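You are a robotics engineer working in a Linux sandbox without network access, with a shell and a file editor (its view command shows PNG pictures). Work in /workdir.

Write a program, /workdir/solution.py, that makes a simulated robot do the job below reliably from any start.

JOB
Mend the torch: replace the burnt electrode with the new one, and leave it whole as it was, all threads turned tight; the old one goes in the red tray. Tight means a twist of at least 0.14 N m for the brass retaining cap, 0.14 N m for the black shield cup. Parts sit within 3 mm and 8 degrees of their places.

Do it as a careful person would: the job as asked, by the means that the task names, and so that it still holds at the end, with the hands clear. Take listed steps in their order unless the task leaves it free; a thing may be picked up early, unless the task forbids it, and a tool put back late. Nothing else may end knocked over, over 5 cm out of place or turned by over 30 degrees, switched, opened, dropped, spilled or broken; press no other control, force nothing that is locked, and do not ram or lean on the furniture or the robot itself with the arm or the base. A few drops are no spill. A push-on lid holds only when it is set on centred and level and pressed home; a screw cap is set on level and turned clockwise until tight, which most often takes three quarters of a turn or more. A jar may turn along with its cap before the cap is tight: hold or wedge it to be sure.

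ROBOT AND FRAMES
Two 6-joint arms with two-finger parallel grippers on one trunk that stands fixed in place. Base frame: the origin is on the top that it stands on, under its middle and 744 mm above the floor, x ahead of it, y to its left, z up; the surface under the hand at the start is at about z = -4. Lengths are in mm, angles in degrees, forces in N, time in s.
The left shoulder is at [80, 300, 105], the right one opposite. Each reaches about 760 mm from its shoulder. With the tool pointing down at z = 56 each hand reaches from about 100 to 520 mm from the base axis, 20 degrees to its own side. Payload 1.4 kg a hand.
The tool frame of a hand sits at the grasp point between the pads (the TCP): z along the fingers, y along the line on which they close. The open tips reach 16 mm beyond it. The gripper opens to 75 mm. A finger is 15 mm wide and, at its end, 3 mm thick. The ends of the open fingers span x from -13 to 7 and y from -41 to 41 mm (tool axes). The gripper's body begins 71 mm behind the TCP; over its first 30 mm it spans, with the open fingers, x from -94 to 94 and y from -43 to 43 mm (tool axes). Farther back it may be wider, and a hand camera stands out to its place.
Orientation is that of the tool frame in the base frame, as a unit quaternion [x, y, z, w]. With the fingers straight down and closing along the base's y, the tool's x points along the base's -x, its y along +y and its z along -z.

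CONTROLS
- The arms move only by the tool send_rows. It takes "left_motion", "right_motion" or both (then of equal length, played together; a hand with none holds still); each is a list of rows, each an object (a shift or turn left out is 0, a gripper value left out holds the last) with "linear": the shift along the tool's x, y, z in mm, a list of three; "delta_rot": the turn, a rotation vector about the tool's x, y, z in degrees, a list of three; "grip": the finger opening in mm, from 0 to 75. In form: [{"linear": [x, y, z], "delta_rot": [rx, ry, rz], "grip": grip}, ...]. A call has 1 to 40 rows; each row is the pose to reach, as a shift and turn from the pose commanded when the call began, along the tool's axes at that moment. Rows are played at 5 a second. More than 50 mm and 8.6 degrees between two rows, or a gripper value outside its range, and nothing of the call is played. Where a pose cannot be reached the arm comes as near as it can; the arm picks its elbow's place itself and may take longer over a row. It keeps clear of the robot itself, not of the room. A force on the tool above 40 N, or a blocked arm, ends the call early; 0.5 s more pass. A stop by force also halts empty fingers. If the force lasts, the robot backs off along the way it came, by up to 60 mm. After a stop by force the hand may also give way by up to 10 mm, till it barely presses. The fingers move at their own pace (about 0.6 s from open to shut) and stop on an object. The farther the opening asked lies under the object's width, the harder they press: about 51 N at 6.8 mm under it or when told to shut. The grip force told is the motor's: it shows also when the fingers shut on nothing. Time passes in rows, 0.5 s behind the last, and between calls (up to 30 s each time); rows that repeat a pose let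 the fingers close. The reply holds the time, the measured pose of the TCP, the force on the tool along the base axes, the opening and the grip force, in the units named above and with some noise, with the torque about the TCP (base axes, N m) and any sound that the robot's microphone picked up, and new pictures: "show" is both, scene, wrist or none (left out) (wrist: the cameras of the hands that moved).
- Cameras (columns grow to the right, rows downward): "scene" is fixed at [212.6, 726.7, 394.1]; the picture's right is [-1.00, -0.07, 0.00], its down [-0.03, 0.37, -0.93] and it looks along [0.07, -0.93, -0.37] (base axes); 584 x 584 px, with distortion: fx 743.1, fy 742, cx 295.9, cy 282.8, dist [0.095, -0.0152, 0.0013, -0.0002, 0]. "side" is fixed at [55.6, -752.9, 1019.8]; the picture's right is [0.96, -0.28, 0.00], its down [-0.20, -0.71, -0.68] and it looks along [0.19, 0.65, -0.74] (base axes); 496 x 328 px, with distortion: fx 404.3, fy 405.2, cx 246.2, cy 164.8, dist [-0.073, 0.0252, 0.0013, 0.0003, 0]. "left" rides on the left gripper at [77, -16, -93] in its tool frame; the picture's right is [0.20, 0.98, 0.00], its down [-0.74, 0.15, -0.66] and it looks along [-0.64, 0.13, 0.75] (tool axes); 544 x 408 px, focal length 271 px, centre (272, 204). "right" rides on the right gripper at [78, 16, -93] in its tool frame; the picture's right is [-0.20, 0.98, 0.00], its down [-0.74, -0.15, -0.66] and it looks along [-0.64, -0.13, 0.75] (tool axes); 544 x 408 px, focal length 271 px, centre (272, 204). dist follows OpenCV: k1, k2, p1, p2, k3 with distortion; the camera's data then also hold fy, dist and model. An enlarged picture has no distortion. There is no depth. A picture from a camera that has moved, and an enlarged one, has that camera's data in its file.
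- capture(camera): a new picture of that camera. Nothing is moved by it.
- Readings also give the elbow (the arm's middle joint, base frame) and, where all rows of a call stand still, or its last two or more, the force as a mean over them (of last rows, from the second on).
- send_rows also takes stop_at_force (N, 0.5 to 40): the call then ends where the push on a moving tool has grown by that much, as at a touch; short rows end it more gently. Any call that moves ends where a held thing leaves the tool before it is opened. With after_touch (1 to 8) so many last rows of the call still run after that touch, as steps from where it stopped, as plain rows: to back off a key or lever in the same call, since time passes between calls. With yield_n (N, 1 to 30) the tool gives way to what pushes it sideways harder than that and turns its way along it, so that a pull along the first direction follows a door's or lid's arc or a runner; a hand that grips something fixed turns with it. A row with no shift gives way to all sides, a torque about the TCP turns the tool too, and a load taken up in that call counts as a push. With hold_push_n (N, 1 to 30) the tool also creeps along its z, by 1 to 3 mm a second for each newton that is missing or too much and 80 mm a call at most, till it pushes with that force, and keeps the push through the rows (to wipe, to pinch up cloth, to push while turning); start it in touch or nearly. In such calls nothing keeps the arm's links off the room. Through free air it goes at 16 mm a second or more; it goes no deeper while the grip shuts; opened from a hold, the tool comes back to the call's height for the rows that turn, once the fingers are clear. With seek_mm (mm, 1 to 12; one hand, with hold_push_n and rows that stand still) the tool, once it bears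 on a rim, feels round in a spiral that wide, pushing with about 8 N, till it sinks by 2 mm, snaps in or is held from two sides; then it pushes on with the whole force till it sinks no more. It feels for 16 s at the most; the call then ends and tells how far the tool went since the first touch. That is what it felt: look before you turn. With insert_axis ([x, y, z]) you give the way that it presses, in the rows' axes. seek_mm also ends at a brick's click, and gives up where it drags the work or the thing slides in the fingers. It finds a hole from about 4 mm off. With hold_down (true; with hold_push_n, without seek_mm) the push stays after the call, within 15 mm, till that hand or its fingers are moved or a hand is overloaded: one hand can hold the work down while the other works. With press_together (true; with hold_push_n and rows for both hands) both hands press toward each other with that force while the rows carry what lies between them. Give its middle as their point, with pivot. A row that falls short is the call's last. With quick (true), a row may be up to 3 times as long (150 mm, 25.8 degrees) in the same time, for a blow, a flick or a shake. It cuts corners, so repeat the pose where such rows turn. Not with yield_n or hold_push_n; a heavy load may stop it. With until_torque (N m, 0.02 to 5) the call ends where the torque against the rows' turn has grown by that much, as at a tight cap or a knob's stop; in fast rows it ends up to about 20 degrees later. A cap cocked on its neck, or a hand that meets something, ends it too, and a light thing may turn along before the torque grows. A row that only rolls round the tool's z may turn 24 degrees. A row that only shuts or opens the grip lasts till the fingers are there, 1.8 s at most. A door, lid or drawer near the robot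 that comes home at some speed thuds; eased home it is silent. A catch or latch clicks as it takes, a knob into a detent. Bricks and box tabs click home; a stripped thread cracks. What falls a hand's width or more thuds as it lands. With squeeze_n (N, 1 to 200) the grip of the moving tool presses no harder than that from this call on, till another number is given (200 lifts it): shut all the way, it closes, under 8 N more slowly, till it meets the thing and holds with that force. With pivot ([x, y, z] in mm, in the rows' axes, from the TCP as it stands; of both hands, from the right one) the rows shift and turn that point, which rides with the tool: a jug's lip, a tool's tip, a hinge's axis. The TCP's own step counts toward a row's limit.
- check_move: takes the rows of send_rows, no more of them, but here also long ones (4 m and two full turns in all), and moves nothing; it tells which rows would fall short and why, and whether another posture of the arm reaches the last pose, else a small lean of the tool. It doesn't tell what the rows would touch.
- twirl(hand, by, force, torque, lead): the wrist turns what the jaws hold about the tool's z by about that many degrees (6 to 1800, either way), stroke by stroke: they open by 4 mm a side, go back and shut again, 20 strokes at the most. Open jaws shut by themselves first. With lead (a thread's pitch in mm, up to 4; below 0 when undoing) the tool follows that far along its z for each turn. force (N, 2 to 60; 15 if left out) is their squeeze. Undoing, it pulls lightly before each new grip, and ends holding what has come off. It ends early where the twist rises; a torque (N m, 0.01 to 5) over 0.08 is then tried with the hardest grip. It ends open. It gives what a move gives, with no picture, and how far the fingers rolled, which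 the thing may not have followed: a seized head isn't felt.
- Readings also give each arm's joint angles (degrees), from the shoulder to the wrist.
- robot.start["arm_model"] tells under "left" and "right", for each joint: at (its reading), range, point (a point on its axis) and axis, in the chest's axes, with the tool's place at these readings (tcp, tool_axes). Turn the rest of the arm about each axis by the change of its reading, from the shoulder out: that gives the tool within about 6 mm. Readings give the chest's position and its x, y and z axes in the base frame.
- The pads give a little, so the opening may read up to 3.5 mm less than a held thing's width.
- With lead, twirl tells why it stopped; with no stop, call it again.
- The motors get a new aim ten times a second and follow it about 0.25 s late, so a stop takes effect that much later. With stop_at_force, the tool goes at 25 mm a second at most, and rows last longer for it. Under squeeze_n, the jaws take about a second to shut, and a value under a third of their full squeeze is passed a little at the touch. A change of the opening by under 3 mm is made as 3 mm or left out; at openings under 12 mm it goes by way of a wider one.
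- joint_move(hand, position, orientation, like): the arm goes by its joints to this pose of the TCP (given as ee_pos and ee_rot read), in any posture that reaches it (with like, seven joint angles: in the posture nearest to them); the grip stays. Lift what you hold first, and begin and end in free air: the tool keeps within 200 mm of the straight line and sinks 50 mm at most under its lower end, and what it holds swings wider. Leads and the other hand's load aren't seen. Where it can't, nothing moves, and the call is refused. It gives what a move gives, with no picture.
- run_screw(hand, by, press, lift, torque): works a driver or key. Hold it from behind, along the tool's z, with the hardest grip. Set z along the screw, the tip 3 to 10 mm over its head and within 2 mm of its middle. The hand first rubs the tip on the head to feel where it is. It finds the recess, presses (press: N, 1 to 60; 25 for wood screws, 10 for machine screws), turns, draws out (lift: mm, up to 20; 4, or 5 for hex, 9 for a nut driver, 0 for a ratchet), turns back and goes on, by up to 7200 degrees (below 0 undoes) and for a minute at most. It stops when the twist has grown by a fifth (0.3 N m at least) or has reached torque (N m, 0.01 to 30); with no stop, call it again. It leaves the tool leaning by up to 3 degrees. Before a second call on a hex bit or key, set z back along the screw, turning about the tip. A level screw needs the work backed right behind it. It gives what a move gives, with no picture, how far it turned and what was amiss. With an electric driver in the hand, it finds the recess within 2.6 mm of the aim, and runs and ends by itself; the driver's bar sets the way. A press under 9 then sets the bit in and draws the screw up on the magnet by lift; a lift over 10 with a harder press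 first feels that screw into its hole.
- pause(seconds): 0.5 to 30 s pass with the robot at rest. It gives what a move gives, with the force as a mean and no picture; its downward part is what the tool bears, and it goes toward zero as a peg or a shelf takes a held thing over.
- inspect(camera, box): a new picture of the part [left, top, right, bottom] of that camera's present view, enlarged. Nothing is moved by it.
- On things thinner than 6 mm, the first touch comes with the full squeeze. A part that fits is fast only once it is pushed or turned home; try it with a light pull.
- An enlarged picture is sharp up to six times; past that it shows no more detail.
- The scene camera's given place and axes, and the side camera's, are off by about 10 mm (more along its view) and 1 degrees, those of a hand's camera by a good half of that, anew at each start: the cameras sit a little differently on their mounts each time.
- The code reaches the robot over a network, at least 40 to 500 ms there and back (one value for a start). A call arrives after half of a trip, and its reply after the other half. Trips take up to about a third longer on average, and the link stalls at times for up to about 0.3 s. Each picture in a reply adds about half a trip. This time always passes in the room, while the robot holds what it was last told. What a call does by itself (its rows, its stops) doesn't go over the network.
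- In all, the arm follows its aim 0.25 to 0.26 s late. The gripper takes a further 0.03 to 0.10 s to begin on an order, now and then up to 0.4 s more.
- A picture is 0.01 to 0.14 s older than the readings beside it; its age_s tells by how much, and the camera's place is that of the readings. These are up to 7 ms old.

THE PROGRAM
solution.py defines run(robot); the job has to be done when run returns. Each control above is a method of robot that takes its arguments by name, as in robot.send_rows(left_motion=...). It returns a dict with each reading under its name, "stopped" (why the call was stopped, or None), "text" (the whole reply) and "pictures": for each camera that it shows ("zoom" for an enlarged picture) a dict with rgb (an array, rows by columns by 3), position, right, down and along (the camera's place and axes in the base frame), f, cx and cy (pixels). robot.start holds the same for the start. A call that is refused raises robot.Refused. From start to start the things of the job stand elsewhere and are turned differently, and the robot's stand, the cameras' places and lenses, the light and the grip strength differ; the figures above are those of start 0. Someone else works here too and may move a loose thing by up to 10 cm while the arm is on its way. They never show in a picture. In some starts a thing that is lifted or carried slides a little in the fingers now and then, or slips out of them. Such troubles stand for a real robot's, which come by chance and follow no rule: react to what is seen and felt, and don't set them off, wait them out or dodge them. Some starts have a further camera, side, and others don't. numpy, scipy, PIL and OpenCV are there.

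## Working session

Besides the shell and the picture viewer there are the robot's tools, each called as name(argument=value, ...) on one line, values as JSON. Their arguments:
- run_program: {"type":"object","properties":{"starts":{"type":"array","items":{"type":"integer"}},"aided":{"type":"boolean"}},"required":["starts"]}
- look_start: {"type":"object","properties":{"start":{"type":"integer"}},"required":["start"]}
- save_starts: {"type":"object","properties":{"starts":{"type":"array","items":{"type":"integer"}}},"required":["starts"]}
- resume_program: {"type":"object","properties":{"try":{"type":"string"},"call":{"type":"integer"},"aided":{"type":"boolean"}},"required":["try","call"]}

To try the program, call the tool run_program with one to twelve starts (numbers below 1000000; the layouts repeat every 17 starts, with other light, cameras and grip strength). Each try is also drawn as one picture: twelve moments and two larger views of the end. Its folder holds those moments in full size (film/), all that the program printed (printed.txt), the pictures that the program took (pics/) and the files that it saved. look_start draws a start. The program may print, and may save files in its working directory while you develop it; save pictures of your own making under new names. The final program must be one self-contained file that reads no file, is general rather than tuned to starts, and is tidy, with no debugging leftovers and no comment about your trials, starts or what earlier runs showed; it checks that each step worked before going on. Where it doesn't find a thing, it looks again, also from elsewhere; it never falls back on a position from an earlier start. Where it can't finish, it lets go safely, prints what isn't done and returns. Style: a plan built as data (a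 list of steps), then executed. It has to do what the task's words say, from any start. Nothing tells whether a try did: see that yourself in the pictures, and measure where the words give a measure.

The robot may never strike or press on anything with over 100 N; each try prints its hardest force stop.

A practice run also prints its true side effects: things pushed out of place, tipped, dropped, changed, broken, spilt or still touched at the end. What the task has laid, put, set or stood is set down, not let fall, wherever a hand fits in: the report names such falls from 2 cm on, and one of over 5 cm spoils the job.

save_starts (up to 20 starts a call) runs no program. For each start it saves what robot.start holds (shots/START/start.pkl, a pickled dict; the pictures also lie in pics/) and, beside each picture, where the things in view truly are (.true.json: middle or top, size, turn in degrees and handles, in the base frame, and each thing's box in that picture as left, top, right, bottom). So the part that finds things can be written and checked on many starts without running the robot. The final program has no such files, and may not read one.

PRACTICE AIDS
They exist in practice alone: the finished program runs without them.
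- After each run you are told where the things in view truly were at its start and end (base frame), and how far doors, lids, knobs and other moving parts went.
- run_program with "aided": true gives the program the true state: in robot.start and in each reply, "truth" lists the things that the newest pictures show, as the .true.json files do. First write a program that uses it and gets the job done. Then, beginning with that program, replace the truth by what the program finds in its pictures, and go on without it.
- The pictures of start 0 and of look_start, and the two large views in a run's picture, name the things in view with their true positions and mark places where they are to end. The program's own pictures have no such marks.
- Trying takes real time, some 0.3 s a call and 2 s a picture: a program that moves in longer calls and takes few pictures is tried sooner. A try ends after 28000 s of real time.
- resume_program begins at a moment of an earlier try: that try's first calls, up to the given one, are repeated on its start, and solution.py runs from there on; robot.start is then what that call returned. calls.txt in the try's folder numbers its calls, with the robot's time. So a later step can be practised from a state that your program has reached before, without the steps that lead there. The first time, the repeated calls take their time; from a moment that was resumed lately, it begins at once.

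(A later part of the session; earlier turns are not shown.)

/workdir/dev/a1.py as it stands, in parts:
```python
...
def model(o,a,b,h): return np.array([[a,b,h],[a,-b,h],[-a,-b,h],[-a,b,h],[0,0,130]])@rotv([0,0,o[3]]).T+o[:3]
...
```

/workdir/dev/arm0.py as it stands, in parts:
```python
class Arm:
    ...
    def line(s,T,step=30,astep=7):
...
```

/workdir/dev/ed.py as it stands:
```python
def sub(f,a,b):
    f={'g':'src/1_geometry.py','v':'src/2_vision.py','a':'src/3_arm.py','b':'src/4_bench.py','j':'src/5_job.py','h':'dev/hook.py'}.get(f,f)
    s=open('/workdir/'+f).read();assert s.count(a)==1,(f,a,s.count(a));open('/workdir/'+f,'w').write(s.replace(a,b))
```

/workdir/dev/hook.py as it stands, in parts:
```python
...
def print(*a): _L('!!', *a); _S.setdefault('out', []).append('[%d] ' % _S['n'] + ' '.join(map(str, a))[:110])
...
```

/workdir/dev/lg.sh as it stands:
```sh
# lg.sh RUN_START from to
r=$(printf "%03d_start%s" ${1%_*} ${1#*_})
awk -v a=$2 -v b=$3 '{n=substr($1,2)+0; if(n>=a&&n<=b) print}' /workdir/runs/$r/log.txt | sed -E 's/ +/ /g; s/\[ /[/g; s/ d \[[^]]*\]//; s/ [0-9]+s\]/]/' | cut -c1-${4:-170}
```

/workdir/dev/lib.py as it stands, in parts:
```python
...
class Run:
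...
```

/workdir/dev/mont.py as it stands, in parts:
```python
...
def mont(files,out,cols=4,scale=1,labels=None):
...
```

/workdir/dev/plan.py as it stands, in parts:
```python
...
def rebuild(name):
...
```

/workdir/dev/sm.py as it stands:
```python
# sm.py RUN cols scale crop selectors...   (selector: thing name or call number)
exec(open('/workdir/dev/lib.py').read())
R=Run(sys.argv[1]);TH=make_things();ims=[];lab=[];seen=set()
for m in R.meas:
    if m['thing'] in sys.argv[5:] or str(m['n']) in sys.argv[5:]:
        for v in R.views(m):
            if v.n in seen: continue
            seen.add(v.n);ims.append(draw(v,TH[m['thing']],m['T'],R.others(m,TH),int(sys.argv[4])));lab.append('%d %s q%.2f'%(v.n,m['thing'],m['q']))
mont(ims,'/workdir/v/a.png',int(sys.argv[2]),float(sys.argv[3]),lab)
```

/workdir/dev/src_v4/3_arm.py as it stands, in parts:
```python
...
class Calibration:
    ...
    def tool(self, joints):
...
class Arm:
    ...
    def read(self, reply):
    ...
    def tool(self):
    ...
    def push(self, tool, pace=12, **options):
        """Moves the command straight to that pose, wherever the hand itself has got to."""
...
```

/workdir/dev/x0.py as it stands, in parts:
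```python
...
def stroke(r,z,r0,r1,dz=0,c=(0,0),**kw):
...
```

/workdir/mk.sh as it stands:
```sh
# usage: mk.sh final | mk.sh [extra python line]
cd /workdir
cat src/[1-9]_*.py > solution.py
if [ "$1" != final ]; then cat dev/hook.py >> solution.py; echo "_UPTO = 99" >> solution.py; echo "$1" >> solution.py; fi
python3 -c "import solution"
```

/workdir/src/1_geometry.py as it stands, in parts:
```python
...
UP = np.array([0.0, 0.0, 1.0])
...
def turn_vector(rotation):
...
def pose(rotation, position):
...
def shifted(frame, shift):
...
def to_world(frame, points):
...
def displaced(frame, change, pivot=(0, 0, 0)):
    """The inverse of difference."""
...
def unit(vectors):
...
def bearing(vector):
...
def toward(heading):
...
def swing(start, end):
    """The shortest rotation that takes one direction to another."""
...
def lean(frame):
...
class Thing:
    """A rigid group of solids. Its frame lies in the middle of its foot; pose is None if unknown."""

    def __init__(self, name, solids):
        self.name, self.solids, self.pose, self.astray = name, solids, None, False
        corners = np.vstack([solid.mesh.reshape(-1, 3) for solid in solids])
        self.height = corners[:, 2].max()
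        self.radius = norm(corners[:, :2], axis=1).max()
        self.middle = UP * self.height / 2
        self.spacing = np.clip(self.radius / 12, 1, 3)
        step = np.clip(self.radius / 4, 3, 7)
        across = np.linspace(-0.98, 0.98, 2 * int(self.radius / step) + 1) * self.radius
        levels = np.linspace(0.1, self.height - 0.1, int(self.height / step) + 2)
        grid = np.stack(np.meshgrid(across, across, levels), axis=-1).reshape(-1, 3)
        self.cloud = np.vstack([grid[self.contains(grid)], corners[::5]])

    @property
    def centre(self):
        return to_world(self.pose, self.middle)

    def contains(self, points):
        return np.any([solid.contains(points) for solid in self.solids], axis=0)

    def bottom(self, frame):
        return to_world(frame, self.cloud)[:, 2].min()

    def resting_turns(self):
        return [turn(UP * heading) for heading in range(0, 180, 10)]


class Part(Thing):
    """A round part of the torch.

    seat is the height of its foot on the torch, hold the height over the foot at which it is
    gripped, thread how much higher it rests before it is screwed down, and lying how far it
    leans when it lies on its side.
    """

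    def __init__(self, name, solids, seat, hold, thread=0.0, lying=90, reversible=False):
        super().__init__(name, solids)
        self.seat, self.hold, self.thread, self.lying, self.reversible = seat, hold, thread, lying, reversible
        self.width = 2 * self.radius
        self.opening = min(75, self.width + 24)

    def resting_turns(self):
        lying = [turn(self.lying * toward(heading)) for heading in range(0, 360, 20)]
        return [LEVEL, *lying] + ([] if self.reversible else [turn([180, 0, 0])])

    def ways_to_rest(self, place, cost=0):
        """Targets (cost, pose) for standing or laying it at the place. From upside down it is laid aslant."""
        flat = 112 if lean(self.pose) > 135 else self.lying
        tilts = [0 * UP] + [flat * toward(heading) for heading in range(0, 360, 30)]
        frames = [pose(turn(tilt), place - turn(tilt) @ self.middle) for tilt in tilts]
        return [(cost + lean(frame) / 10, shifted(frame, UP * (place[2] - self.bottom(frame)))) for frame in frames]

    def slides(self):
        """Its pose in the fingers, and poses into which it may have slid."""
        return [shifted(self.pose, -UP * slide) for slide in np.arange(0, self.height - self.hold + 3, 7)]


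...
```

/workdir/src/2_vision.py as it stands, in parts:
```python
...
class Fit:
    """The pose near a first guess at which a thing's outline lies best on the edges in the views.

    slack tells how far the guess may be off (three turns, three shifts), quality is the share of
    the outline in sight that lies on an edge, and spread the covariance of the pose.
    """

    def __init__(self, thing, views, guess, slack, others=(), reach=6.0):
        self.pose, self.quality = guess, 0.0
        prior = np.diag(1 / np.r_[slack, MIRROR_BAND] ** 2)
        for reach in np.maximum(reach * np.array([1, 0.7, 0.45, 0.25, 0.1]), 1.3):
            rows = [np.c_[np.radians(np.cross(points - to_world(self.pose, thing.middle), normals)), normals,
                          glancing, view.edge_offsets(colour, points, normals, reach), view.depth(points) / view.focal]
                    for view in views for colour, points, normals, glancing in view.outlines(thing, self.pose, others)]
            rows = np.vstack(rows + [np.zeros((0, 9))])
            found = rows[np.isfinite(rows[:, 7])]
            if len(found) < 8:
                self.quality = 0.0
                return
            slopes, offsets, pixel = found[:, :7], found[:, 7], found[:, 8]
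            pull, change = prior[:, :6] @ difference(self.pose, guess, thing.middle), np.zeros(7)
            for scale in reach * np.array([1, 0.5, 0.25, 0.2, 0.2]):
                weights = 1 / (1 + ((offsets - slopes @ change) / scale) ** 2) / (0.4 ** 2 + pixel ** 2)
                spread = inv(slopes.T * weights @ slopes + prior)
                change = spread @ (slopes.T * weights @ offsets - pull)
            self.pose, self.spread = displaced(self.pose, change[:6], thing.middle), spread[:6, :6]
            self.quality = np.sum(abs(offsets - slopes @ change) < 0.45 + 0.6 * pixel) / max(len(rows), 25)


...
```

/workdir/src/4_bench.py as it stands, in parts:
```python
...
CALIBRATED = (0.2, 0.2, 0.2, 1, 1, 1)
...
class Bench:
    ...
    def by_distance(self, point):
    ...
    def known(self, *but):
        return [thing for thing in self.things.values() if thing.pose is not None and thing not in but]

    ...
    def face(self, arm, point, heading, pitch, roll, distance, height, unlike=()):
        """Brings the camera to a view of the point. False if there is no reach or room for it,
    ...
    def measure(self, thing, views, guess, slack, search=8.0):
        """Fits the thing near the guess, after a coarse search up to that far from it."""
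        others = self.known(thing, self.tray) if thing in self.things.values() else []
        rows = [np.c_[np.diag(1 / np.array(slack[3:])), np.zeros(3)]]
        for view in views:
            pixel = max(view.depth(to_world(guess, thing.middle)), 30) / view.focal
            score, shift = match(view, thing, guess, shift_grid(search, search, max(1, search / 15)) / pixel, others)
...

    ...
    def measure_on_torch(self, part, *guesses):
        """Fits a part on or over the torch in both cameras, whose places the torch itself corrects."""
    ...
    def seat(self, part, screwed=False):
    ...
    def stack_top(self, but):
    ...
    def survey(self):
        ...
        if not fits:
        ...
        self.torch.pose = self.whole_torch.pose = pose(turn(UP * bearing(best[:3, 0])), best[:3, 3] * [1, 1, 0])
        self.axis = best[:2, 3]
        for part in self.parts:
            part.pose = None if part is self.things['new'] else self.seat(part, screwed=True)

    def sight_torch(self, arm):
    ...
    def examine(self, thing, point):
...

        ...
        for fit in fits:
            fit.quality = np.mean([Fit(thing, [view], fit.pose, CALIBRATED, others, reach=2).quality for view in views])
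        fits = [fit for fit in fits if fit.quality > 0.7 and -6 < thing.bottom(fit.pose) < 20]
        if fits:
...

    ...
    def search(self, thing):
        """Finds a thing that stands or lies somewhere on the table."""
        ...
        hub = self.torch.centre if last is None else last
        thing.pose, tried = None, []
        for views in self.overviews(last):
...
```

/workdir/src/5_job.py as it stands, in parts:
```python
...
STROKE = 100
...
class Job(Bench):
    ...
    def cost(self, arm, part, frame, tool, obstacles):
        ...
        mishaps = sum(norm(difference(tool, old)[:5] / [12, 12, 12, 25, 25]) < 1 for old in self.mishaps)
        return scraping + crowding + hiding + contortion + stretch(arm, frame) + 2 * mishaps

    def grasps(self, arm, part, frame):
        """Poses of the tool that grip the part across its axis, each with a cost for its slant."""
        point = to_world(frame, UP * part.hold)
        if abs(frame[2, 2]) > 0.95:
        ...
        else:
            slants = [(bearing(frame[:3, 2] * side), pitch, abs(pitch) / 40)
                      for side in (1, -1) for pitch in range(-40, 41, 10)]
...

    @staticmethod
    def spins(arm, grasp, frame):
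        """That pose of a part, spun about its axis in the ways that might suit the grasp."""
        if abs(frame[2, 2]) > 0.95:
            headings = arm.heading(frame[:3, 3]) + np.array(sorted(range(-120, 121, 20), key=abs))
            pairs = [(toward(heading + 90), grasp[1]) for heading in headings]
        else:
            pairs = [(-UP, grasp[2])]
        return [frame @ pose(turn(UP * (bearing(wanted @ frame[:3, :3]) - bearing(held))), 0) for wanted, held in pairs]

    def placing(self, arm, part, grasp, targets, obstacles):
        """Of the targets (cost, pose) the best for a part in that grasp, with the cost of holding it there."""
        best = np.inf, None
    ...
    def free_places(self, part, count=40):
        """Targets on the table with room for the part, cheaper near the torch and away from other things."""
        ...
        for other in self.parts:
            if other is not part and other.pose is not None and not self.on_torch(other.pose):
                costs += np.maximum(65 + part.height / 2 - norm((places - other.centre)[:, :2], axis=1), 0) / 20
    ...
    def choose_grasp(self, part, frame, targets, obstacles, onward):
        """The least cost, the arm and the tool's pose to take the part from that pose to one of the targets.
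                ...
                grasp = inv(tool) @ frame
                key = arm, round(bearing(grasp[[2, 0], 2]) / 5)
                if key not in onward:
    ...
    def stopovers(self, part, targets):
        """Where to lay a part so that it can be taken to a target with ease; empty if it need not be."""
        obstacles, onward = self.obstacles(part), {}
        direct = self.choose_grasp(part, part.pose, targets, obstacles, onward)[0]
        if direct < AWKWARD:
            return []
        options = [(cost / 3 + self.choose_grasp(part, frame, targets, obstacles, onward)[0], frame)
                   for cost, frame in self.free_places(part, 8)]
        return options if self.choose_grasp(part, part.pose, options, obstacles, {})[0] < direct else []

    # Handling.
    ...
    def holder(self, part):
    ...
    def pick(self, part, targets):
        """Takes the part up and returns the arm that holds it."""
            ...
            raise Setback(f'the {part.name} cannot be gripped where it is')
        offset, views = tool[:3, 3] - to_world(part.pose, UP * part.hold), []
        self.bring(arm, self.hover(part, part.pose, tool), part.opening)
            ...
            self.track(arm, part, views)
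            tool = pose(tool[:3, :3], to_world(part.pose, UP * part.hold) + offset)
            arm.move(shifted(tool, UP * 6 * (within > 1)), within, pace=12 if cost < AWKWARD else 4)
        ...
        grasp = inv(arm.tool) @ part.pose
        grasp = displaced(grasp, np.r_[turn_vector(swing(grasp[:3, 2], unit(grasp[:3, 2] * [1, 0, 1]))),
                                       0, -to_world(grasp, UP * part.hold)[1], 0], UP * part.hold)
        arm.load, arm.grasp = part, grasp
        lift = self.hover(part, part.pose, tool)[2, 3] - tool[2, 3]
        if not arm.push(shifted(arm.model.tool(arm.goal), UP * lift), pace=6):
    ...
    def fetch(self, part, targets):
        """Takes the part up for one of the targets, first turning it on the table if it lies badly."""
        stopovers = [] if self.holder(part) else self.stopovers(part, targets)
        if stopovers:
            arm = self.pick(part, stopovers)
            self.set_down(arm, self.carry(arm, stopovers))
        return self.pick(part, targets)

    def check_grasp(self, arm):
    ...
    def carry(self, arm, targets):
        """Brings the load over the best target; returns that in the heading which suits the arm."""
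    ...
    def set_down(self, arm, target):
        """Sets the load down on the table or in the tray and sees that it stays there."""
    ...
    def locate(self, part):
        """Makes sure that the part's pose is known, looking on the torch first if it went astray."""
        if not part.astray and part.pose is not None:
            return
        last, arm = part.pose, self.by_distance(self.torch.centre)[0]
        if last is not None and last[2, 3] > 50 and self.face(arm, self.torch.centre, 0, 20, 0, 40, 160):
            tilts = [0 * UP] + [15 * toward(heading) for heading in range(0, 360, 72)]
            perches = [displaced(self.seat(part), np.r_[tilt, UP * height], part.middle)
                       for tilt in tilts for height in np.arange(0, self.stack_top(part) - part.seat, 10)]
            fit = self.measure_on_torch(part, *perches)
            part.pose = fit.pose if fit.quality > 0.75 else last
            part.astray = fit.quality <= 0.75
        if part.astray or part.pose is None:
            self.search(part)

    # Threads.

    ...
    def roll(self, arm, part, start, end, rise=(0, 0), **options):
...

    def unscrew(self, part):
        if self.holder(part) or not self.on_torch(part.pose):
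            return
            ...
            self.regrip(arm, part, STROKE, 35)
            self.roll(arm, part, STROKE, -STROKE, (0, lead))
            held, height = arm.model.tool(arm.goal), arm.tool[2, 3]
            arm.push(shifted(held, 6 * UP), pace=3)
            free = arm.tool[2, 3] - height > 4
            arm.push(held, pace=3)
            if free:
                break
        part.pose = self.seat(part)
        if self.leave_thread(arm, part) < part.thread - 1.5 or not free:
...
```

View /workdir/v/a.png

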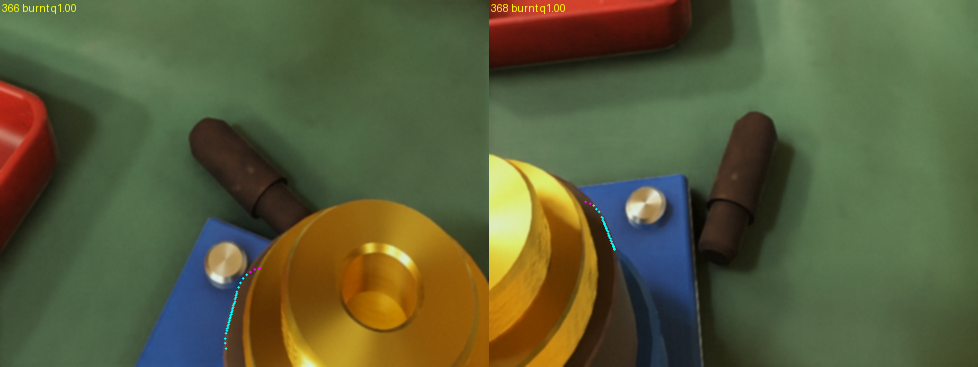

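```bash
cd /workdir && cat > dev/e.py <<'E'
exec(open('/workdir/dev/ed.py').read())
# things
sub('g','''Its frame lies in the middle of its foot; pose is None if unknown."""''','''Its frame lies in the middle of its foot; if astray, it has to be looked for."""''')
sub('g','name, solids, None, False','name, solids, None, True')
sub('g','''    leans when it lies on its side.
''','''    leans when it lies on its side. It is gripped across its axis unless by_ends is set.
''')
sub('g','''        self.width = 2 * self.radius
        self.opening = min(75, self.width + 24)
''','''        self.by_ends = False

    @property
    def width(self):
        return self.height if self.by_ends else 2 * self.radius

    @property
    def opening(self):
        return min(75, self.width + (24 if lean(self.pose) < 45 else 16))

    @property
    def grip_point(self):
        return self.middle if self.by_ends else UP * self.hold
''')
# fit support
sub('v','''    the outline in sight that lies on an edge, and spread the covariance of the pose.''','''    the outline in sight that lies on an edge, support the length of that, and spread the
    covariance of the pose.''')
sub('v','self.pose, self.quality = guess, 0.0','self.pose, self.quality, self.support = guess, 0.0, 0.0')
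sub('v','''            self.quality = np.sum(abs(offsets - slopes @ change) < 0.45 + 0.6 * pixel) / max(len(rows), 25)
''','''            agreeing = np.sum(abs(offsets - slopes @ change) < 0.45 + 0.6 * pixel)
            self.quality, self.support = agreeing / max(len(rows), 25), agreeing * thing.spacing
''')
sub('b','''            fit.quality = np.mean([Fit(thing, [view], fit.pose, CALIBRATED, others, reach=2).quality for view in views])
''','''            checks = [Fit(thing, [view], fit.pose, CALIBRATED, others, reach=2) for view in views]
            fit.quality = np.mean([min(check.quality, check.support / half_outline) for check in checks])
''')
sub('b','''        others = self.known(thing, self.tray)
        guesses =''','''        others, half_outline = self.known(thing, self.tray), thing.height + 2 * thing.radius
        guesses =''')
# astray
sub('b','if thing.pose is not None and thing not in but]','if not thing.astray and thing not in but]')
sub('b','''        self.axis = best[:2, 3]
        for part in self.parts:
            part.pose = None if part is self.things['new'] else self.seat(part, screwed=True)
''','''        self.axis, self.torch.astray = best[:2, 3], False
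        for part in self.parts:
            if part is not self.things['new']:
                part.pose, part.astray = self.seat(part, screwed=True), False
''')
sub('b','thing.pose, tried = None, []','thing.astray, tried = True, []')
sub('j','if other is not part and other.pose is not None and not','if other is not part and not other.astray and not')
sub('j','''        if not part.astray and part.pose is not None:
            return
        last, arm = part.pose, self.by_distance(self.torch.centre)[0]
        if last is not None and last[2, 3] > 50 and self.face(arm, self.torch.centre, 0, 20, 0, 40, 160):
            tilts = [0 * UP] + [15 * toward(heading) for heading in range(0, 360, 72)]
            perches = [displaced(self.seat(part), np.r_[tilt, UP * height], part.middle)
                       for tilt in tilts for height in np.arange(0, self.stack_top(part) - part.seat, 10)]
            fit = self.measure_on_torch(part, *perches)
            part.pose = fit.pose if fit.quality > 0.75 else last
            part.astray = fit.quality <= 0.75
        if part.astray or part.pose is None:
            self.search(part)
''','''        last, arm = part.pose, self.by_distance(self.torch.centre)[0]
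        lost_high_up = part.astray and last is not None and last[2, 3] > 50
        if lost_high_up and self.face(arm, self.torch.centre, 0, 20, 0, 45, 165):
            perches = [displaced(self.seat(part), np.r_[tilt * toward(heading), UP * height], part.middle / 3)
                       for tilt, step in ((0, 360), (15, 72), (42, 45)) for heading in range(0, 360, step)
                       for height in np.arange(0, self.stack_top(part) - part.seat, 10)]
            fit = self.measure_on_torch(part, *perches)
            part.astray = fit.quality < 0.75
            part.pose = last if part.astray else fit.pose
        if part.astray:
            self.search(part)
''')
# end grasps
sub('j','''        """Poses of the tool that grip the part across its axis, each with a cost for its slant."""
        point = to_world(frame, UP * part.hold)''','''        """Poses of the tool that grip the part, each with a cost for its slant."""
        point = to_world(frame, part.grip_point)''')
sub('j','''            slants = [(bearing(frame[:3, 2] * side), pitch, abs(pitch) / 40)''','''            slants = [(bearing(frame[:3, 2] * side) + 90 * part.by_ends, pitch, abs(pitch) / 40 + 3 * part.by_ends)''')
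sub('j','key = arm, round(bearing(grasp[[2, 0], 2]) / 5)','key = arm, *np.round(12 * grasp[:3, 2])')
sub('j','''        """Where to lay a part so that it can be taken to a target with ease; empty if it need not be."""
        obstacles, onward = self.obstacles(part), {}
''','''        """Where to lay a part so that it can be taken to a target with ease; empty if it need not be.

        A part that lies along something is to be taken there by its ends.
        """
        obstacles, onward = self.obstacles(part), {}
''')
sub('j','''        return options if self.choose_grasp(part, part.pose, options, obstacles, {})[0] < direct else []
''','''        across = self.choose_grasp(part, part.pose, options, obstacles, {})[0]
        part.by_ends = 60 < lean(part.pose) < 125
        part.by_ends &= self.choose_grasp(part, part.pose, options, obstacles, {})[0] < min(across, direct)
        return options if part.by_ends or across < direct else []
''')
sub('j','offset, views = tool[:3, 3] - to_world(part.pose, UP * part.hold), []','offset, views = tool[:3, 3] - to_world(part.pose, part.grip_point), []')
sub('j','to_world(part.pose, UP * part.hold) + offset)','to_world(part.pose, part.grip_point) + offset)')
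sub('j','''        grasp = displaced(grasp, np.r_[turn_vector(swing(grasp[:3, 2], unit(grasp[:3, 2] * [1, 0, 1]))),
                                       0, -to_world(grasp, UP * part.hold)[1], 0], UP * part.hold)
        arm.load, arm.grasp = part, grasp
''','''        squaring = turn_vector(swing(grasp[:3, 2], unit(grasp[:3, 2] * [1, part.by_ends, 1])))
        centring = to_world(grasp, part.grip_point) * [0, -1, 0]
        arm.load, arm.grasp = part, displaced(grasp, np.r_[squaring, centring], part.grip_point)
''')
sub('j','''        stopovers = [] if self.holder(part) else self.stopovers(part, targets)
        if stopovers:
            arm = self.pick(part, stopovers)
            self.set_down(arm, self.carry(arm, stopovers))
        return self.pick(part, targets)
''','''        if not self.holder(part):
            part.by_ends = False
            stopovers = self.stopovers(part, targets)
            if stopovers:
                arm = self.pick(part, stopovers)
                self.set_down(arm, self.carry(arm, stopovers))
                part.by_ends = False
        return self.pick(part, targets)
''')
# threads
sub('j','''    def unscrew(self, part):
''','''    @staticmethod
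    def comes_up(arm):
        """Pulls lightly at what the fingers grip and puts it back."""
        held, height = arm.model.tool(arm.goal), arm.tool[2, 3]
        arm.push(shifted(held, 6 * UP), pace=3)
        risen = arm.tool[2, 3] - height
        arm.push(held, pace=3)
        return risen > 4

    def unscrew(self, part):
        """Undoes the part stroke by stroke. Once off its thread it is not turned again, lest it jam."""
''')
sub('j','''            self.roll(arm, part, STROKE, -STROKE, (0, lead))
            held, height = arm.model.tool(arm.goal), arm.tool[2, 3]
            arm.push(shifted(held, 6 * UP), pace=3)
            free = arm.tool[2, 3] - height > 4
            arm.push(held, pace=3)
            if free:
                break
''','''            free = self.comes_up(arm)
            if free:
                break
            self.roll(arm, part, STROKE, -STROKE, (0, lead))
''')
E
python3 dev/e.py; cat dev/plan.py; cat > dev/t4.py <<'E'
exec(open('/workdir/dev/lib.py').read())
a=[];b=[]
for d in sorted(glob.glob('/workdir/runs/01[3478]_*')):
    R=Run(d);x=[]
    for k,(nm,kw,r) in enumerate(R.rec):
        if kw.get('squeeze_n')==35:
            h='left' if 'left_motion' in kw else 'right';x.append((R.rec[k+2][2][h+'_ee_pos'][2]-R.rec[k+1][2][h+'_ee_pos'][2],R.rec[k+2][2][h+'_ft_force'][2]))
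    for v in x: (a if v[0]>4 else b).append(v)
print(np.percentile(a,[0,5,50,95,100],axis=0).T,np.percentile(b,[0,5,50,95,100],axis=0).T,len(a),len(b),sep='\n');print(np.array(sorted(b)[-8:]).T)
E
python3 dev/t4.py
```

```text
# plan.py RUNS: rebuild the map and plan all grasps offline
exec(open('/workdir/dev/lib.py').read())
import re
def rebuild(name):
    R=Run(name);D=R.D
    class Rb: start=D['start']
    J=Job(Rb)
    for a,(m,e,g) in zip(J.arms,D['cal']): a.model.mount,a.model.errors,a.gains=m,e,g
    J.torch.pose=J.whole_torch.pose=D['poses']['torch'];J.axis=J.torch.pose[:2,3]
    nmap=int([l for l in open(R.dir+'/log.txt') if 'map_table' in l][0][1:].split()[0])
    op={}
    for n,(nm,kw,r) in enumerate(R.rec[:nmap],1):
        for a in J.arms:
            if a.hand+'_ee_pos' in r: a.read(r)
        if nm in('capture','inspect'):
            a=J.arms[kw['camera']=='right'];p=list(r['pictures'].values())[0]
            if nm=='inspect' and R.rec[n-2][0]=='capture' or a.opening<40: continue
            J.album.append((a,{**p,'rgb':R.rgb(n),'joints':a.chain.angles_of(picture_pose(p)@inv(a.model.mount),a.joints),'opening':a.opening}))
    J.map_table()
    for p in J.parts: p.pose=J.seat(p,True)
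    for k in('tray','new'):
        ms=[m for m in R.meas if m['thing']==k and m['guess'] is None and m['q']]
        th=J.things[k];th.pose=ms[0]['T']
        if k=='new' and lean(th.pose)>20: th.pose=pose(LEVEL,J.torch.pose[:3,3]+[-132.5,42.6,0])
    J.map_table()
    return J
if __name__=='__main__':
  ims=[];lab=[]
  for name in sys.argv[1:]:
    J=rebuild(name);im=np.zeros((300,480,3),np.uint8);px=lambda p:(int(240-p[1]/2),int(285-p[0]/2))
    for p in J.table.data: cv2.circle(im,px(p),2,(60,110,60),-1)
    c=J.clutter;c=c[np.argsort(c[:,2])]
    for p in c: k=int(min(255,60+p[2]*.7));cv2.circle(im,px(p),1,(k,k,k),-1)
    cv2.circle(im,px(J.torch.centre),14,(0,80,255),-1);cv2.circle(im,px(J.tray.centre),18,(255,0,0),1);cv2.circle(im,px(J.things['new'].centre),4,(255,128,0),-1)
    out=[];t0=time.time()
    for k,to in [(k,'park') for k in('cup','cap','nozzle','ring')]+[('burnt','tray')]+[(k,'seat') for k in('new','ring','nozzle','cap','cup')]:
        p=J.things[k]
        T=J.free_places(p) if to=='park' else [(0,J.seat(p))] if to=='seat' else [(0,pose(LEVEL,np.r_[J.tray.centre[:2],4]))]
        cost,arm,tool=J.choose_grasp(p,p.pose,T,J.obstacles(p),{});g=inv(tool)@p.pose;g0=J.gaps(cKDTree(J.clutter),tool,p.opening).min()
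        c2,F=J.placing(arm,p,g,T,J.obstacles(p));p.pose=F;t2=F@inv(g)
        out.append('%s:%s%.0f,p%.0f/%.0f'%(k[:3],arm.hand[0],cost,180-lean(tool),min(g0,J.gaps(cKDTree(J.clutter),t2,p.opening).min())))
        if to=='park':
            cv2.circle(im,px(p.centre),int(p.radius/2),(255,255,0) if arm.hand=='right' else (0,255,255),1);cv2.line(im,px(p.centre),px(to_world(t2,[40,0,0])),(255,255,255))
    print(name,*out,'%.0fs'%(time.time()-t0));ims.append(im);lab.append(name)
  mont(ims,'/workdir/v/b.png',4,.85,lab)
[[ 4.2   4.3   5.3   6.2   6.6 ]
 [-2.4  -2.2  -1.5  -0.46 -0.2 ]]
[[  0.5   0.8   1.1   1.5   3.9]
 [-19.  -16.7 -13.2  -9.5  -1.5]]
57
281
[[  1.7   1.9   1.9   1.9   2.    2.1   2.2   3.9]
 [-11.1 -11.1 -10.2  -9.7 -13.7 -16.6 -12.5  -1.5]]
```

```bash
cd /workdir && cat > dev/e.py <<'E'
exec(open('/workdir/dev/ed.py').read())
sub('j','return risen > 4','return risen > 3.2')
sub('j','+ 2 * mishaps','+ 4 * mishaps')
sub('dev/plan.py',"J.axis=J.torch.pose[:2,3]","J.axis=J.torch.pose[:2,3];J.torch.astray=False")
sub('dev/plan.py',"p.pose=J.seat(p,True)","p.pose=J.seat(p,True);p.astray=False")
sub('dev/plan.py',"th.pose=ms[0]['T']","th.pose=ms[0]['T'];th.astray=False")
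E
python3 dev/e.py; cat > dev/plan2.py <<'E'
# plan2.py n RUNS: plan the recovery of parts that have rolled (ROLL=1: until they touch something)
__name__='x'
exec(open('/workdir/dev/plan.py').read())
rng=np.random.default_rng(int(os.environ.get('SEED',0)));ims=[]
for name in sys.argv[2:]:
    J=rebuild(name);im=np.zeros((300,480,3),np.uint8);px=lambda p:(int(240-p[1]/2),int(285-p[0]/2))
    for k in('cup','cap','nozzle','ring'):
        p=J.things[k];T=J.free_places(p);c,arm,tool=J.choose_grasp(p,p.pose,T,J.obstacles(p),{});p.pose=J.placing(arm,p,inv(tool)@p.pose,T,J.obstacles(p))[1]
    J.things['burnt'].astray=True;J.things['burnt'].pose=None
    for p in J.table.data: cv2.circle(im,px(p),2,(60,110,60),-1)
    c=J.obstacles().data;c=c[np.argsort(c[:,2])]
    for p in c: k=int(min(255,90+p[2]*.7));cv2.circle(im,px(p),1,(k,k,k),-1)
    for k in('new','ring','nozzle','cap','cup'):
        p=J.things[k];home=p.centre*[1,1,0];out=[];t0=time.time();O=J.obstacles(p)
        while len(out)<int(sys.argv[1]):
            p.pose=p.ways_to_rest(home+toward(rng.uniform(0,360))*rng.uniform(0,30))[rng.integers(1,13)][1]
            gap=lambda:O.query(to_world(p.pose,p.cloud))[0].min()
            if gap()<3: continue
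            d=np.cross(p.pose[:3,2],UP)
            for _ in range(60 if os.environ.get('ROLL') else 0):
                if gap()<3: break
                p.pose=shifted(p.pose,2*d)
            if os.environ.get('ROLL') and gap()>3 and time.time()-t0<40: continue
            p.by_ends=False;T=[(0,J.seat(p))];d=J.choose_grasp(p,p.pose,T,O,{})[0];S=J.stopovers(p,T);s='%.0f'%d
            if S: d=J.choose_grasp(p,p.pose,S,O,{})[0];s+='>%s%.0f'%('E'*int(p.by_ends),d)
            out.append(s+('!g%.0f'%gap() if gap()<20 else ''))
            cv2.line(im,px(p.pose[:3,3]),px(to_world(p.pose,2*p.middle)),(255,0,0) if d==np.inf else (255,255,0) if d>35 else (0,255,255),2)
        print(name,k,*out,'| %.0fs'%(time.time()-t0),flush=True);p.pose=J.seat(p)
    ims.append(im)
mont(ims,'/workdir/v/b%s.png'%os.environ.get('SEED',''),3,1,sys.argv[2:])
E
(ROLL=1 SEED=1 OMP_NUM_THREADS=1 python3 dev/plan2.py 3 18_22 19_20 > /tmp/o1 2>&1 &  ROLL=1 SEED=2 OMP_NUM_THREADS=1 python3 dev/plan2.py 3 19_28 18_19 > /tmp/o2 2>&1; wait); cat /tmp/o1 /tmp/o2
```

```text
18_22 new 24>E19!g2 15!g3 inf>E18!g2 | 31s
18_22 ring 52>E32!g3 34>E25!g2 52>22!g2 | 41s
18_22 nozzle 67>57!g2 inf>E49!g3 48>E46!g3 | 34s
18_22 cap inf>E30!g2 inf>33!g2 inf>E20!g3 | 40s
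18_22 cup 11!g1 12!g3 inf!g3 | 18s
19_20 new 17!g2 20!g2 38>35!g2 | 44s
19_20 ring inf!g3 33>E24!g2 inf>E23!g3 | 39s
19_20 nozzle 45>E26!g2 15!g3 inf>41!g3 | 25s
19_20 cap 21>17!g2 11!g3 inf>E21!g2 | 33s
19_20 cup inf!g2 inf>17!g3 inf!g3 | 48s
19_28 new inf!g3 30>26!g2 56>34!g2 | 39s
19_28 ring inf>E21!g2 inf>25!g2 inf>E22!g2 | 34s
19_28 nozzle inf>E27!g3 inf>E46!g2 inf>22!g3 | 32s
19_28 cap 21>E18!g2 inf>E20!g3 19>E14!g3 | 35s
19_28 cup 6!g3 inf>15!g2 11!g3 | 25s
18_19 new inf>27!g3 41>21!g2 14!g2 | 38s
18_19 ring inf>E31!g3 inf>E35!g2 inf>E23!g2 | 38s
18_19 nozzle 30!g3 inf>E54!g2 inf>E48!g2 | 38s
18_19 cap inf!g1 11!g2 inf>E15!g2 | 29s
18_19 cup 10!g3 25>E17!g3 7!g3 | 19s
```

```bash
cd /workdir && python3 -c "
from PIL import Image
a=Image.open('v/b1.png');b=Image.open('v/b2.png');w=960
c=Image.new('RGB',(w,a.height*2));c.paste(a,(0,0));c.paste(b,(0,a.height));c.save('v/b.png')"; sh mk.sh "TRIES=6; _FAULT='T'"
```

```text
(no output)
```

View /workdir/v/b.png

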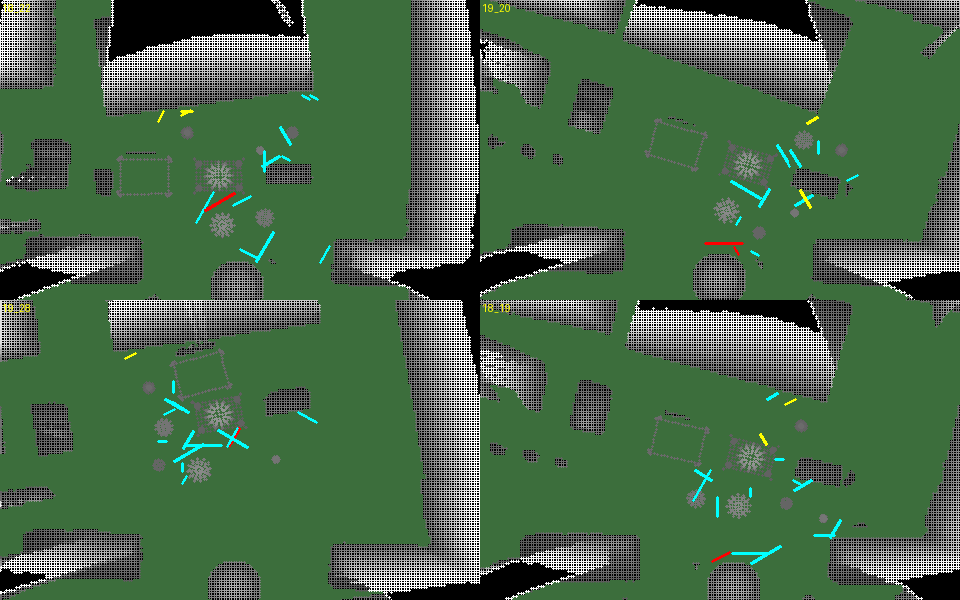

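run_program(starts=[20,25,28], aided=true)

```text
start 20: the program ran to its end; ended at 2080 s after 806 calls; force stops 0; side effects: torch burnt was dropped, not set down; picture: runs/022_start20/film.png
truly, at the start (base frame, mm): new electrode middle [149.0, -149.0, 18.0], turned 161.0 degrees; black shield cup middle [241.0, -51.0, 94.0], turned -103.0 degrees; red tray top [276.0, 95.0, 2.0], turned -103.0 degrees; blue inlet guide middle [372.0, 260.0, 16.0], turned 167.0 degrees; brass outlet guide middle [315.0, 278.0, 16.0], turned -13.0 degrees; yellow axle cap middle [235.0, 331.0, 6.0], turned 77.0 degrees; red pivot cap middle [249.0, 389.0, 6.0], turned 77.0 degrees; feed drive leaflet middle [633.0, 411.0, 130.0], turned -103.0 degrees; red tray middle [276.0, 95.0, 10.0], turned -103.0 degrees; torch leaflet middle [506.0, -16.0, 130.0], turned -108.0 degrees; pressure arm middle [400.0, 664.0, 17.0], turned -13.0 degrees
truly, at the end (base frame, mm): new electrode middle [149.0, -149.0, 18.0], turned 161.0 degrees; cream swirl ring middle [319.0, -100.0, 6.0], turned -88.0 degrees; copper torch nozzle middle [171.0, 43.0, 10.0], turned -101.0 degrees; brass retaining cap middle [305.0, -139.0, 17.0], turned 4.0 degrees; black shield cup middle [144.0, -32.0, 32.0], turned 20.0 degrees; burnt electrode middle [239.0, -166.0, 4.0], turned 167.0 degrees; red tray top [276.0, 95.0, 2.0], turned -103.0 degrees; yellow axle cap middle [235.0, 331.0, 6.0], turned 77.0 degrees; brass outlet guide middle [315.0, 278.0, 16.0], turned -13.0 degrees; red pivot cap middle [249.0, 389.0, 6.0], turned 77.0 degrees; blue inlet guide middle [372.0, 260.0, 16.0], turned 167.0 degrees; pressure roller middle [264.0, 453.0, 4.0], turned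 -103.0 degrees; red tray middle [276.0, 95.0, 10.0], turned -103.0 degrees; feed drive leaflet middle [633.0, 411.0, 130.0], turned -103.0 degrees; torch leaflet middle [506.0, -16.0, 130.0], turned -108.0 degrees
[344] While trying to take the swirl ring off: the swirl ring has slipped out of the fingers
[379] While trying to put the burnt electrode in the tray: the burnt electrode has slipped out of the fingers
[510] While trying to put the burnt electrode in the tray: the burnt electrode is not to be found
[625] While trying to put the burnt electrode in the tray: the burnt electrode is not where it was
[715] While trying to put the burnt electrode in the tray: the right hand was held up
[721] While trying to put the burnt electrode in the tray: the burnt electrode is not where it was
[803] While trying to put the burnt electrode in the tray: the burnt electrode is not where it was
[806] Not done: put the burnt electrode in the tray; put the new electrode in; put the swirl ring on; put the nozzle

start 25: the program ran to its end; ended at 1131 s after 426 calls; force stops 0; side effects: torch burnt was dropped, not set down; picture: runs/022_start25/film.png
truly, at the start (base frame, mm): new electrode middle [282.0, -175.0, 18.0], turned -135.0 degrees; black shield cup middle [264.0, -9.0, 95.0], turned -93.0 degrees; red tray top [272.0, 140.0, 2.0], turned -93.0 degrees; blue inlet guide middle [337.0, 320.0, 16.0], turned 177.0 degrees; brass outlet guide middle [277.0, 327.0, 16.0], turned -3.0 degrees; red tray middle [272.0, 140.0, 10.0], turned -93.0 degrees; yellow axle cap middle [189.0, 365.0, 6.0], turned 87.0 degrees; feed drive leaflet middle [566.0, 515.0, 131.0], turned -93.0 degrees; torch leaflet middle [493.0, -30.0, 131.0], turned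 -103.0 degrees; black roll knob middle [199.0, 560.0, 10.0], turned 87.0 degrees; square-bored drive roll middle [203.0, 635.0, 4.0], turned -93.0 degrees
truly, at the end (base frame, mm): new electrode middle [282.0, -175.0, 18.0], turned -135.0 degrees; cream swirl ring middle [351.0, -40.0, 9.0], turned -106.0 degrees; copper torch nozzle middle [69.0, 68.0, 7.0], turned -152.0 degrees; brass retaining cap middle [176.0, -93.0, 18.0], turned 66.0 degrees; black shield cup middle [167.0, -2.0, 32.0], turned 63.0 degrees; burnt electrode middle [176.0, -32.0, 5.0], turned 105.0 degrees; red tray top [272.0, 140.0, 2.0], turned -93.0 degrees; brass outlet guide middle [277.0, 327.0, 16.0], turned -3.0 degrees; yellow axle cap middle [189.0, 365.0, 6.0], turned 87.0 degrees; blue inlet guide middle [337.0, 320.0, 16.0], turned 177.0 degrees; red tray middle [272.0, 140.0, 10.0], turned -93.0 degrees; torch leaflet middle [493.0, -30.0, 131.0], turned -103.0 degrees; feed drive leaflet middle [566.0, 515.0, 131.0], turned -93.0 degrees
[338] While trying to take the swirl ring off: the swirl ring has slipped out of the fingers
[359] While trying to put the burnt electrode in the tray: the burnt electrode has slipped out of the fingers
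[379] While trying to put the burnt electrode in the tray: the fingers shut to 44 mm, not on the burnt electrode
[384] While trying to put the burnt electrode in the tray: the burnt electrode is not where it was
[396] While trying to put the burnt electrode in the tray: the burnt electrode is not where it was
[413] While trying to put the burnt electrode in the tray: the fingers shut to 43 mm, not on the burnt electrode
[423] While trying to put the burnt electrode in the tray: the fingers shut to 44 mm, not on the burnt electrode
[426] Not done: put the burnt electrode in the tray; put the new electrode in; put the swirl ring on; put the nozzle

start 28: the program ran to its end; ended at 1968 s after 877 calls; force stops 0; side effects: none; picture: runs/022_start28/film.png
truly, at the start (base frame, mm): new electrode middle [264.0, -73.0, 15.0], turned 117.0 degrees; black shield cup middle [348.0, 45.0, 91.0], turned -78.0 degrees; red tray top [426.0, 86.0, -1.0], turned 108.0 degrees; blue inlet guide middle [331.0, 382.0, 13.0], turned -168.0 degrees; brass outlet guide middle [272.0, 374.0, 13.0], turned 12.0 degrees; red tray middle [426.0, 86.0, 7.0], turned 108.0 degrees; yellow axle cap middle [177.0, 387.0, 3.0], turned 102.0 degrees; torch leaflet middle [598.0, 72.0, 127.0], turned -80.0 degrees; red pivot cap middle [164.0, 445.0, 3.0], turned 102.0 degrees; feed drive leaflet middle [501.0, 631.0, 127.0], turned -78.0 degrees; pressure roller middle [151.0, 509.0, 1.0], turned -78.0 degrees
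truly, at the end (base frame, mm): new electrode middle [264.0, -73.0, 15.0], turned 117.0 degrees; cream swirl ring middle [348.0, 45.0, 87.0], turned -78.0 degrees; brass retaining cap middle [249.0, 45.0, 11.0], turned 88.0 degrees; black shield cup middle [309.0, 157.0, 29.0], turned 35.0 degrees; burnt electrode middle [348.0, 45.0, 87.0], turned -85.0 degrees; red tray top [426.0, 86.0, -1.0], turned 108.0 degrees; brass outlet guide middle [272.0, 374.0, 13.0], turned 12.0 degrees; yellow axle cap middle [177.0, 387.0, 3.0], turned 102.0 degrees; blue inlet guide middle [331.0, 382.0, 13.0], turned -168.0 degrees; red pivot cap middle [164.0, 445.0, 3.0], turned 102.0 degrees; pressure roller middle [151.0, 509.0, 1.0], turned -78.0 degrees; black roll knob middle [136.0, 577.0, 7.0], turned 102.0 degrees; square-bored drive roll middle [120.0, 651.0, 1.0], turned -78.0 degrees; red tray middle [426.0, 86.0, 7.0], turned 108.0 degrees; feed drive leaflet middle [501.0, 631.0, 127.0], turned -78.0 degrees
[264] While trying to take the retaining cap off: the retaining cap has slipped out of the fingers
[282] While trying to take the nozzle off: the nozzle is not where it was
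[394] While trying to take the nozzle off: the nozzle is not to be found
[522] While trying to take the nozzle off: the nozzle is not to be found
[642] While trying to take the nozzle off: the nozzle is not to be found
[755] While trying to take the nozzle off: the nozzle is not to be found
[874] While trying to take the nozzle off: the nozzle is not to be found
[877] Not done: take the nozzle off; take the swirl ring off; put the burnt electrode in the tray; put the new elect
```

```bash
cd /workdir && sh dev/lg.sh 22_20 379 721 150 | grep -v STEP | awk 'NR<6 || /True|measure|grasp|!!/'; echo; sh dev/lg.sh 22_25 359 396 150 | grep -v STEP; python3 dev/sm.py 22_20 4 0.5 0 392 393 394 395 396 397 398 399 400 625 714 721
```

```text
[379] !! While trying to put the burnt electrode in the tray: the burnt electrode has slipped out of the fingers
[385] measure burnt electrode [384, 385] q 0.32 at [-6.8 -5.6 87.9] lean 45.91 TRUE@384 [-7.4 -114.8 6. ] tilt 90
[391] examine burnt electrode [-9.1 -101.2 19.9] False TRUE@391 [-7.4 -114.8 6. ] tilt 90
[396] examine burnt electrode [130.5 281.2 6.1] False TRUE@396 [-7.4 -114.8 6. ] tilt 90
[403] examine burnt electrode [-8.9 -119.2 6.2] False TRUE@403 [-7.4 -114.8 6. ] tilt 90
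[510] !! While trying to put the burnt electrode in the tray: the burnt electrode is not to be found
[516] measure burnt electrode [515, 516] q 0.33 at [-7.2 -6.6 88.5] lean 44.81 TRUE@516 [-7.4 -114.8 6. ] tilt 90
[621] examine burnt electrode [-18.1 -96.5 6.2] True [-6.5 -114.8 6.4] lean 89.01 TRUE@621 [-7.4 -114.8 6. ] tilt 90
[621] grasp burnt electrode cost 31.42 right q [44. 1.3 128.1 48.9 90.9 -32.7] pitch 0.00
[621] grasp burnt electrode cost 33.55 right q [-4.4 -15.6 161.7 26.4 52.1 101.2] pitch 40.00
[621] grasp burnt electrode cost 28.05 right q [26.2 9.1 122.5 54.8 85. 39. ] pitch 10.00
[621] grasp burnt electrode cost 28.05 right q [26.2 9.1 122.5 54.8 85. 39. ] pitch 10.00
[623] measure burnt electrode [623] q 0.72 at [-8.6 -114.5 9.1] lean 92.14 TRUE@623 [-7.4 -114.8 6. ] tilt 90
[625] measure burnt electrode [625] q 0.29 at [-6.7 -115. 9.1] lean 89.43 TRUE@625 [-7.4 -114.8 6. ] tilt 90
[625] !! While trying to put the burnt electrode in the tray: the burnt electrode is not where it was
[710] examine burnt electrode [-20.1 -94.8 6.2] True [-5.7 -114.6 5.8] lean 96.01 TRUE@710 [-7.4 -114.8 6. ] tilt 90
[710] grasp burnt electrode cost 31.12 right q [44.1 1.3 128.1 48.9 90.9 -34.3] pitch 0.00
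[710] grasp burnt electrode cost 33.02 right q [44.1 1.3 128.1 48.9 90.9 -34.3] pitch 0.00
[710] grasp burnt electrode cost 33.20 right q [35.7 -6.1 134. 43.6 98.2 47. ] pitch 10.00
[710] grasp burnt electrode cost 31.12 right q [44.1 1.3 128.1 48.9 90.9 -34.3] pitch 0.00
[712] measure burnt electrode [712] q 0.79 at [-6.5 -114.8 4.7] lean 95.12 TRUE@712 [-7.4 -114.8 6. ] tilt 90
[715] !! While trying to put the burnt electrode in the tray: the right hand was held up
[717] grasp burnt electrode cost 34.90 right q [34. -14.6 141.2 37.2 77.1 -41.5] pitch 20.00
[717] grasp burnt electrode cost 36.48 right q [34. -14.6 141.2 37.2 77.1 -41.5] pitch 20.00
[717] grasp burnt electrode cost 32.84 right q [26.3 9.1 122.5 54.9 85. 38.4] pitch 10.00
[717] grasp burnt electrode cost 32.84 right q [26.3 9.1 122.5 54.9 85. 38.4] pitch 10.00
[719] measure burnt electrode [719] q 0.72 at [-8.3 -114.3 8.9] lean 94.26 TRUE@719 [-7.4 -114.8 6. ] tilt 90
[721] measure burnt electrode [721] q 0.29 at [-8.3 -114.5 9.4] lean 92.12 TRUE@721 [-7.4 -114.8 6. ] tilt 90
[721] !! While trying to put the burnt electrode in the tray: the burnt electrode is not where it was

[359] !! While trying to put the burnt electrode in the tray: the burnt electrode has slipped out of the fingers
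[365] measure burnt electrode [364, 365] q 0.34 at [-8.8 -5.9 96.6] lean 50.65 TRUE@365 [-90.4 -10.3 6. ] tilt 90
[371] examine burnt electrode [-89.6 -5. 6.1] True [-89. -9.4 4.3] lean 89.29 TRUE@371 [-90.4 -10.3 6. ] tilt 90
[371] grasp burnt electrode cost inf
[371] grasp burnt electrode cost inf
[371] grasp burnt electrode cost 24.91 right q [65.6 10.6 117.1 47.8 82.9 -39.1] pitch 10.00
[371] grasp burnt electrode cost 24.91 right q [65.6 10.6 117.1 47.8 82.9 -39.1] pitch 10.00
[373] measure burnt electrode [373] q 0.88 at [-89.9 -8.2 3.9] lean 88.22 TRUE@373 [-90.4 -10.3 6. ] tilt 90
[375] measure burnt electrode [375] q 0.80 at [-89.6 -8.3 4.4] lean 87.32 TRUE@375 [-90.4 -10.3 6. ] tilt 90
[375] measure burnt electrode [373, 375] q 0.80 at [-90. -8.8 4.9] lean 88.36 TRUE@375 [-90.4 -10.3 6. ] tilt 90
[378] move 3 calls, miss [-0.1 -0.2 0.1 0.2 0.4 -0.7]
[379] !! While trying to put the burnt electrode in the tray: the fingers shut to 44 mm, not on the burnt electrode
[381] grasp burnt electrode cost inf
[381] grasp burnt electrode cost inf
[381] grasp burnt electrode cost 25.78 left q [68.1 32. 87.2 64.9 87.4 -13.3] pitch 0.00
[381] grasp burnt electrode cost 25.78 left q [68.1 32. 87.2 64.9 87.4 -13.3] pitch 0.00
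[384] measure burnt electrode [384] q 0.00 at [-90. -8.8 4.9] lean 88.36 TRUE@384 [-90.4 -10.3 6. ] tilt 90
[384] !! While trying to put the burnt electrode in the tray: the burnt electrode is not where it was
[393] examine burnt electrode [-79.7 6.9 6.1] True [-89.8 -10. 6. ] lean 89.16 TRUE@393 [-90.4 -10.3 6. ] tilt 90
[393] grasp burnt electrode cost inf
[393] grasp burnt electrode cost inf
[393] grasp burnt electrode cost 28.20 left q [67. 14.3 112.5 37.4 84.9 -14.4] pitch 20.00
[393] grasp burnt electrode cost 28.20 left q [67. 14.3 112.5 37.4 84.9 -14.4] pitch 20.00
[396] measure burnt electrode [396] q 0.00 at [-89.8 -10. 6. ] lean 89.16 TRUE@396 [-90.4 -10.3 6. ] tilt 90
[396] !! While trying to put the burnt electrode in the tray: the burnt electrode is not where it was
```

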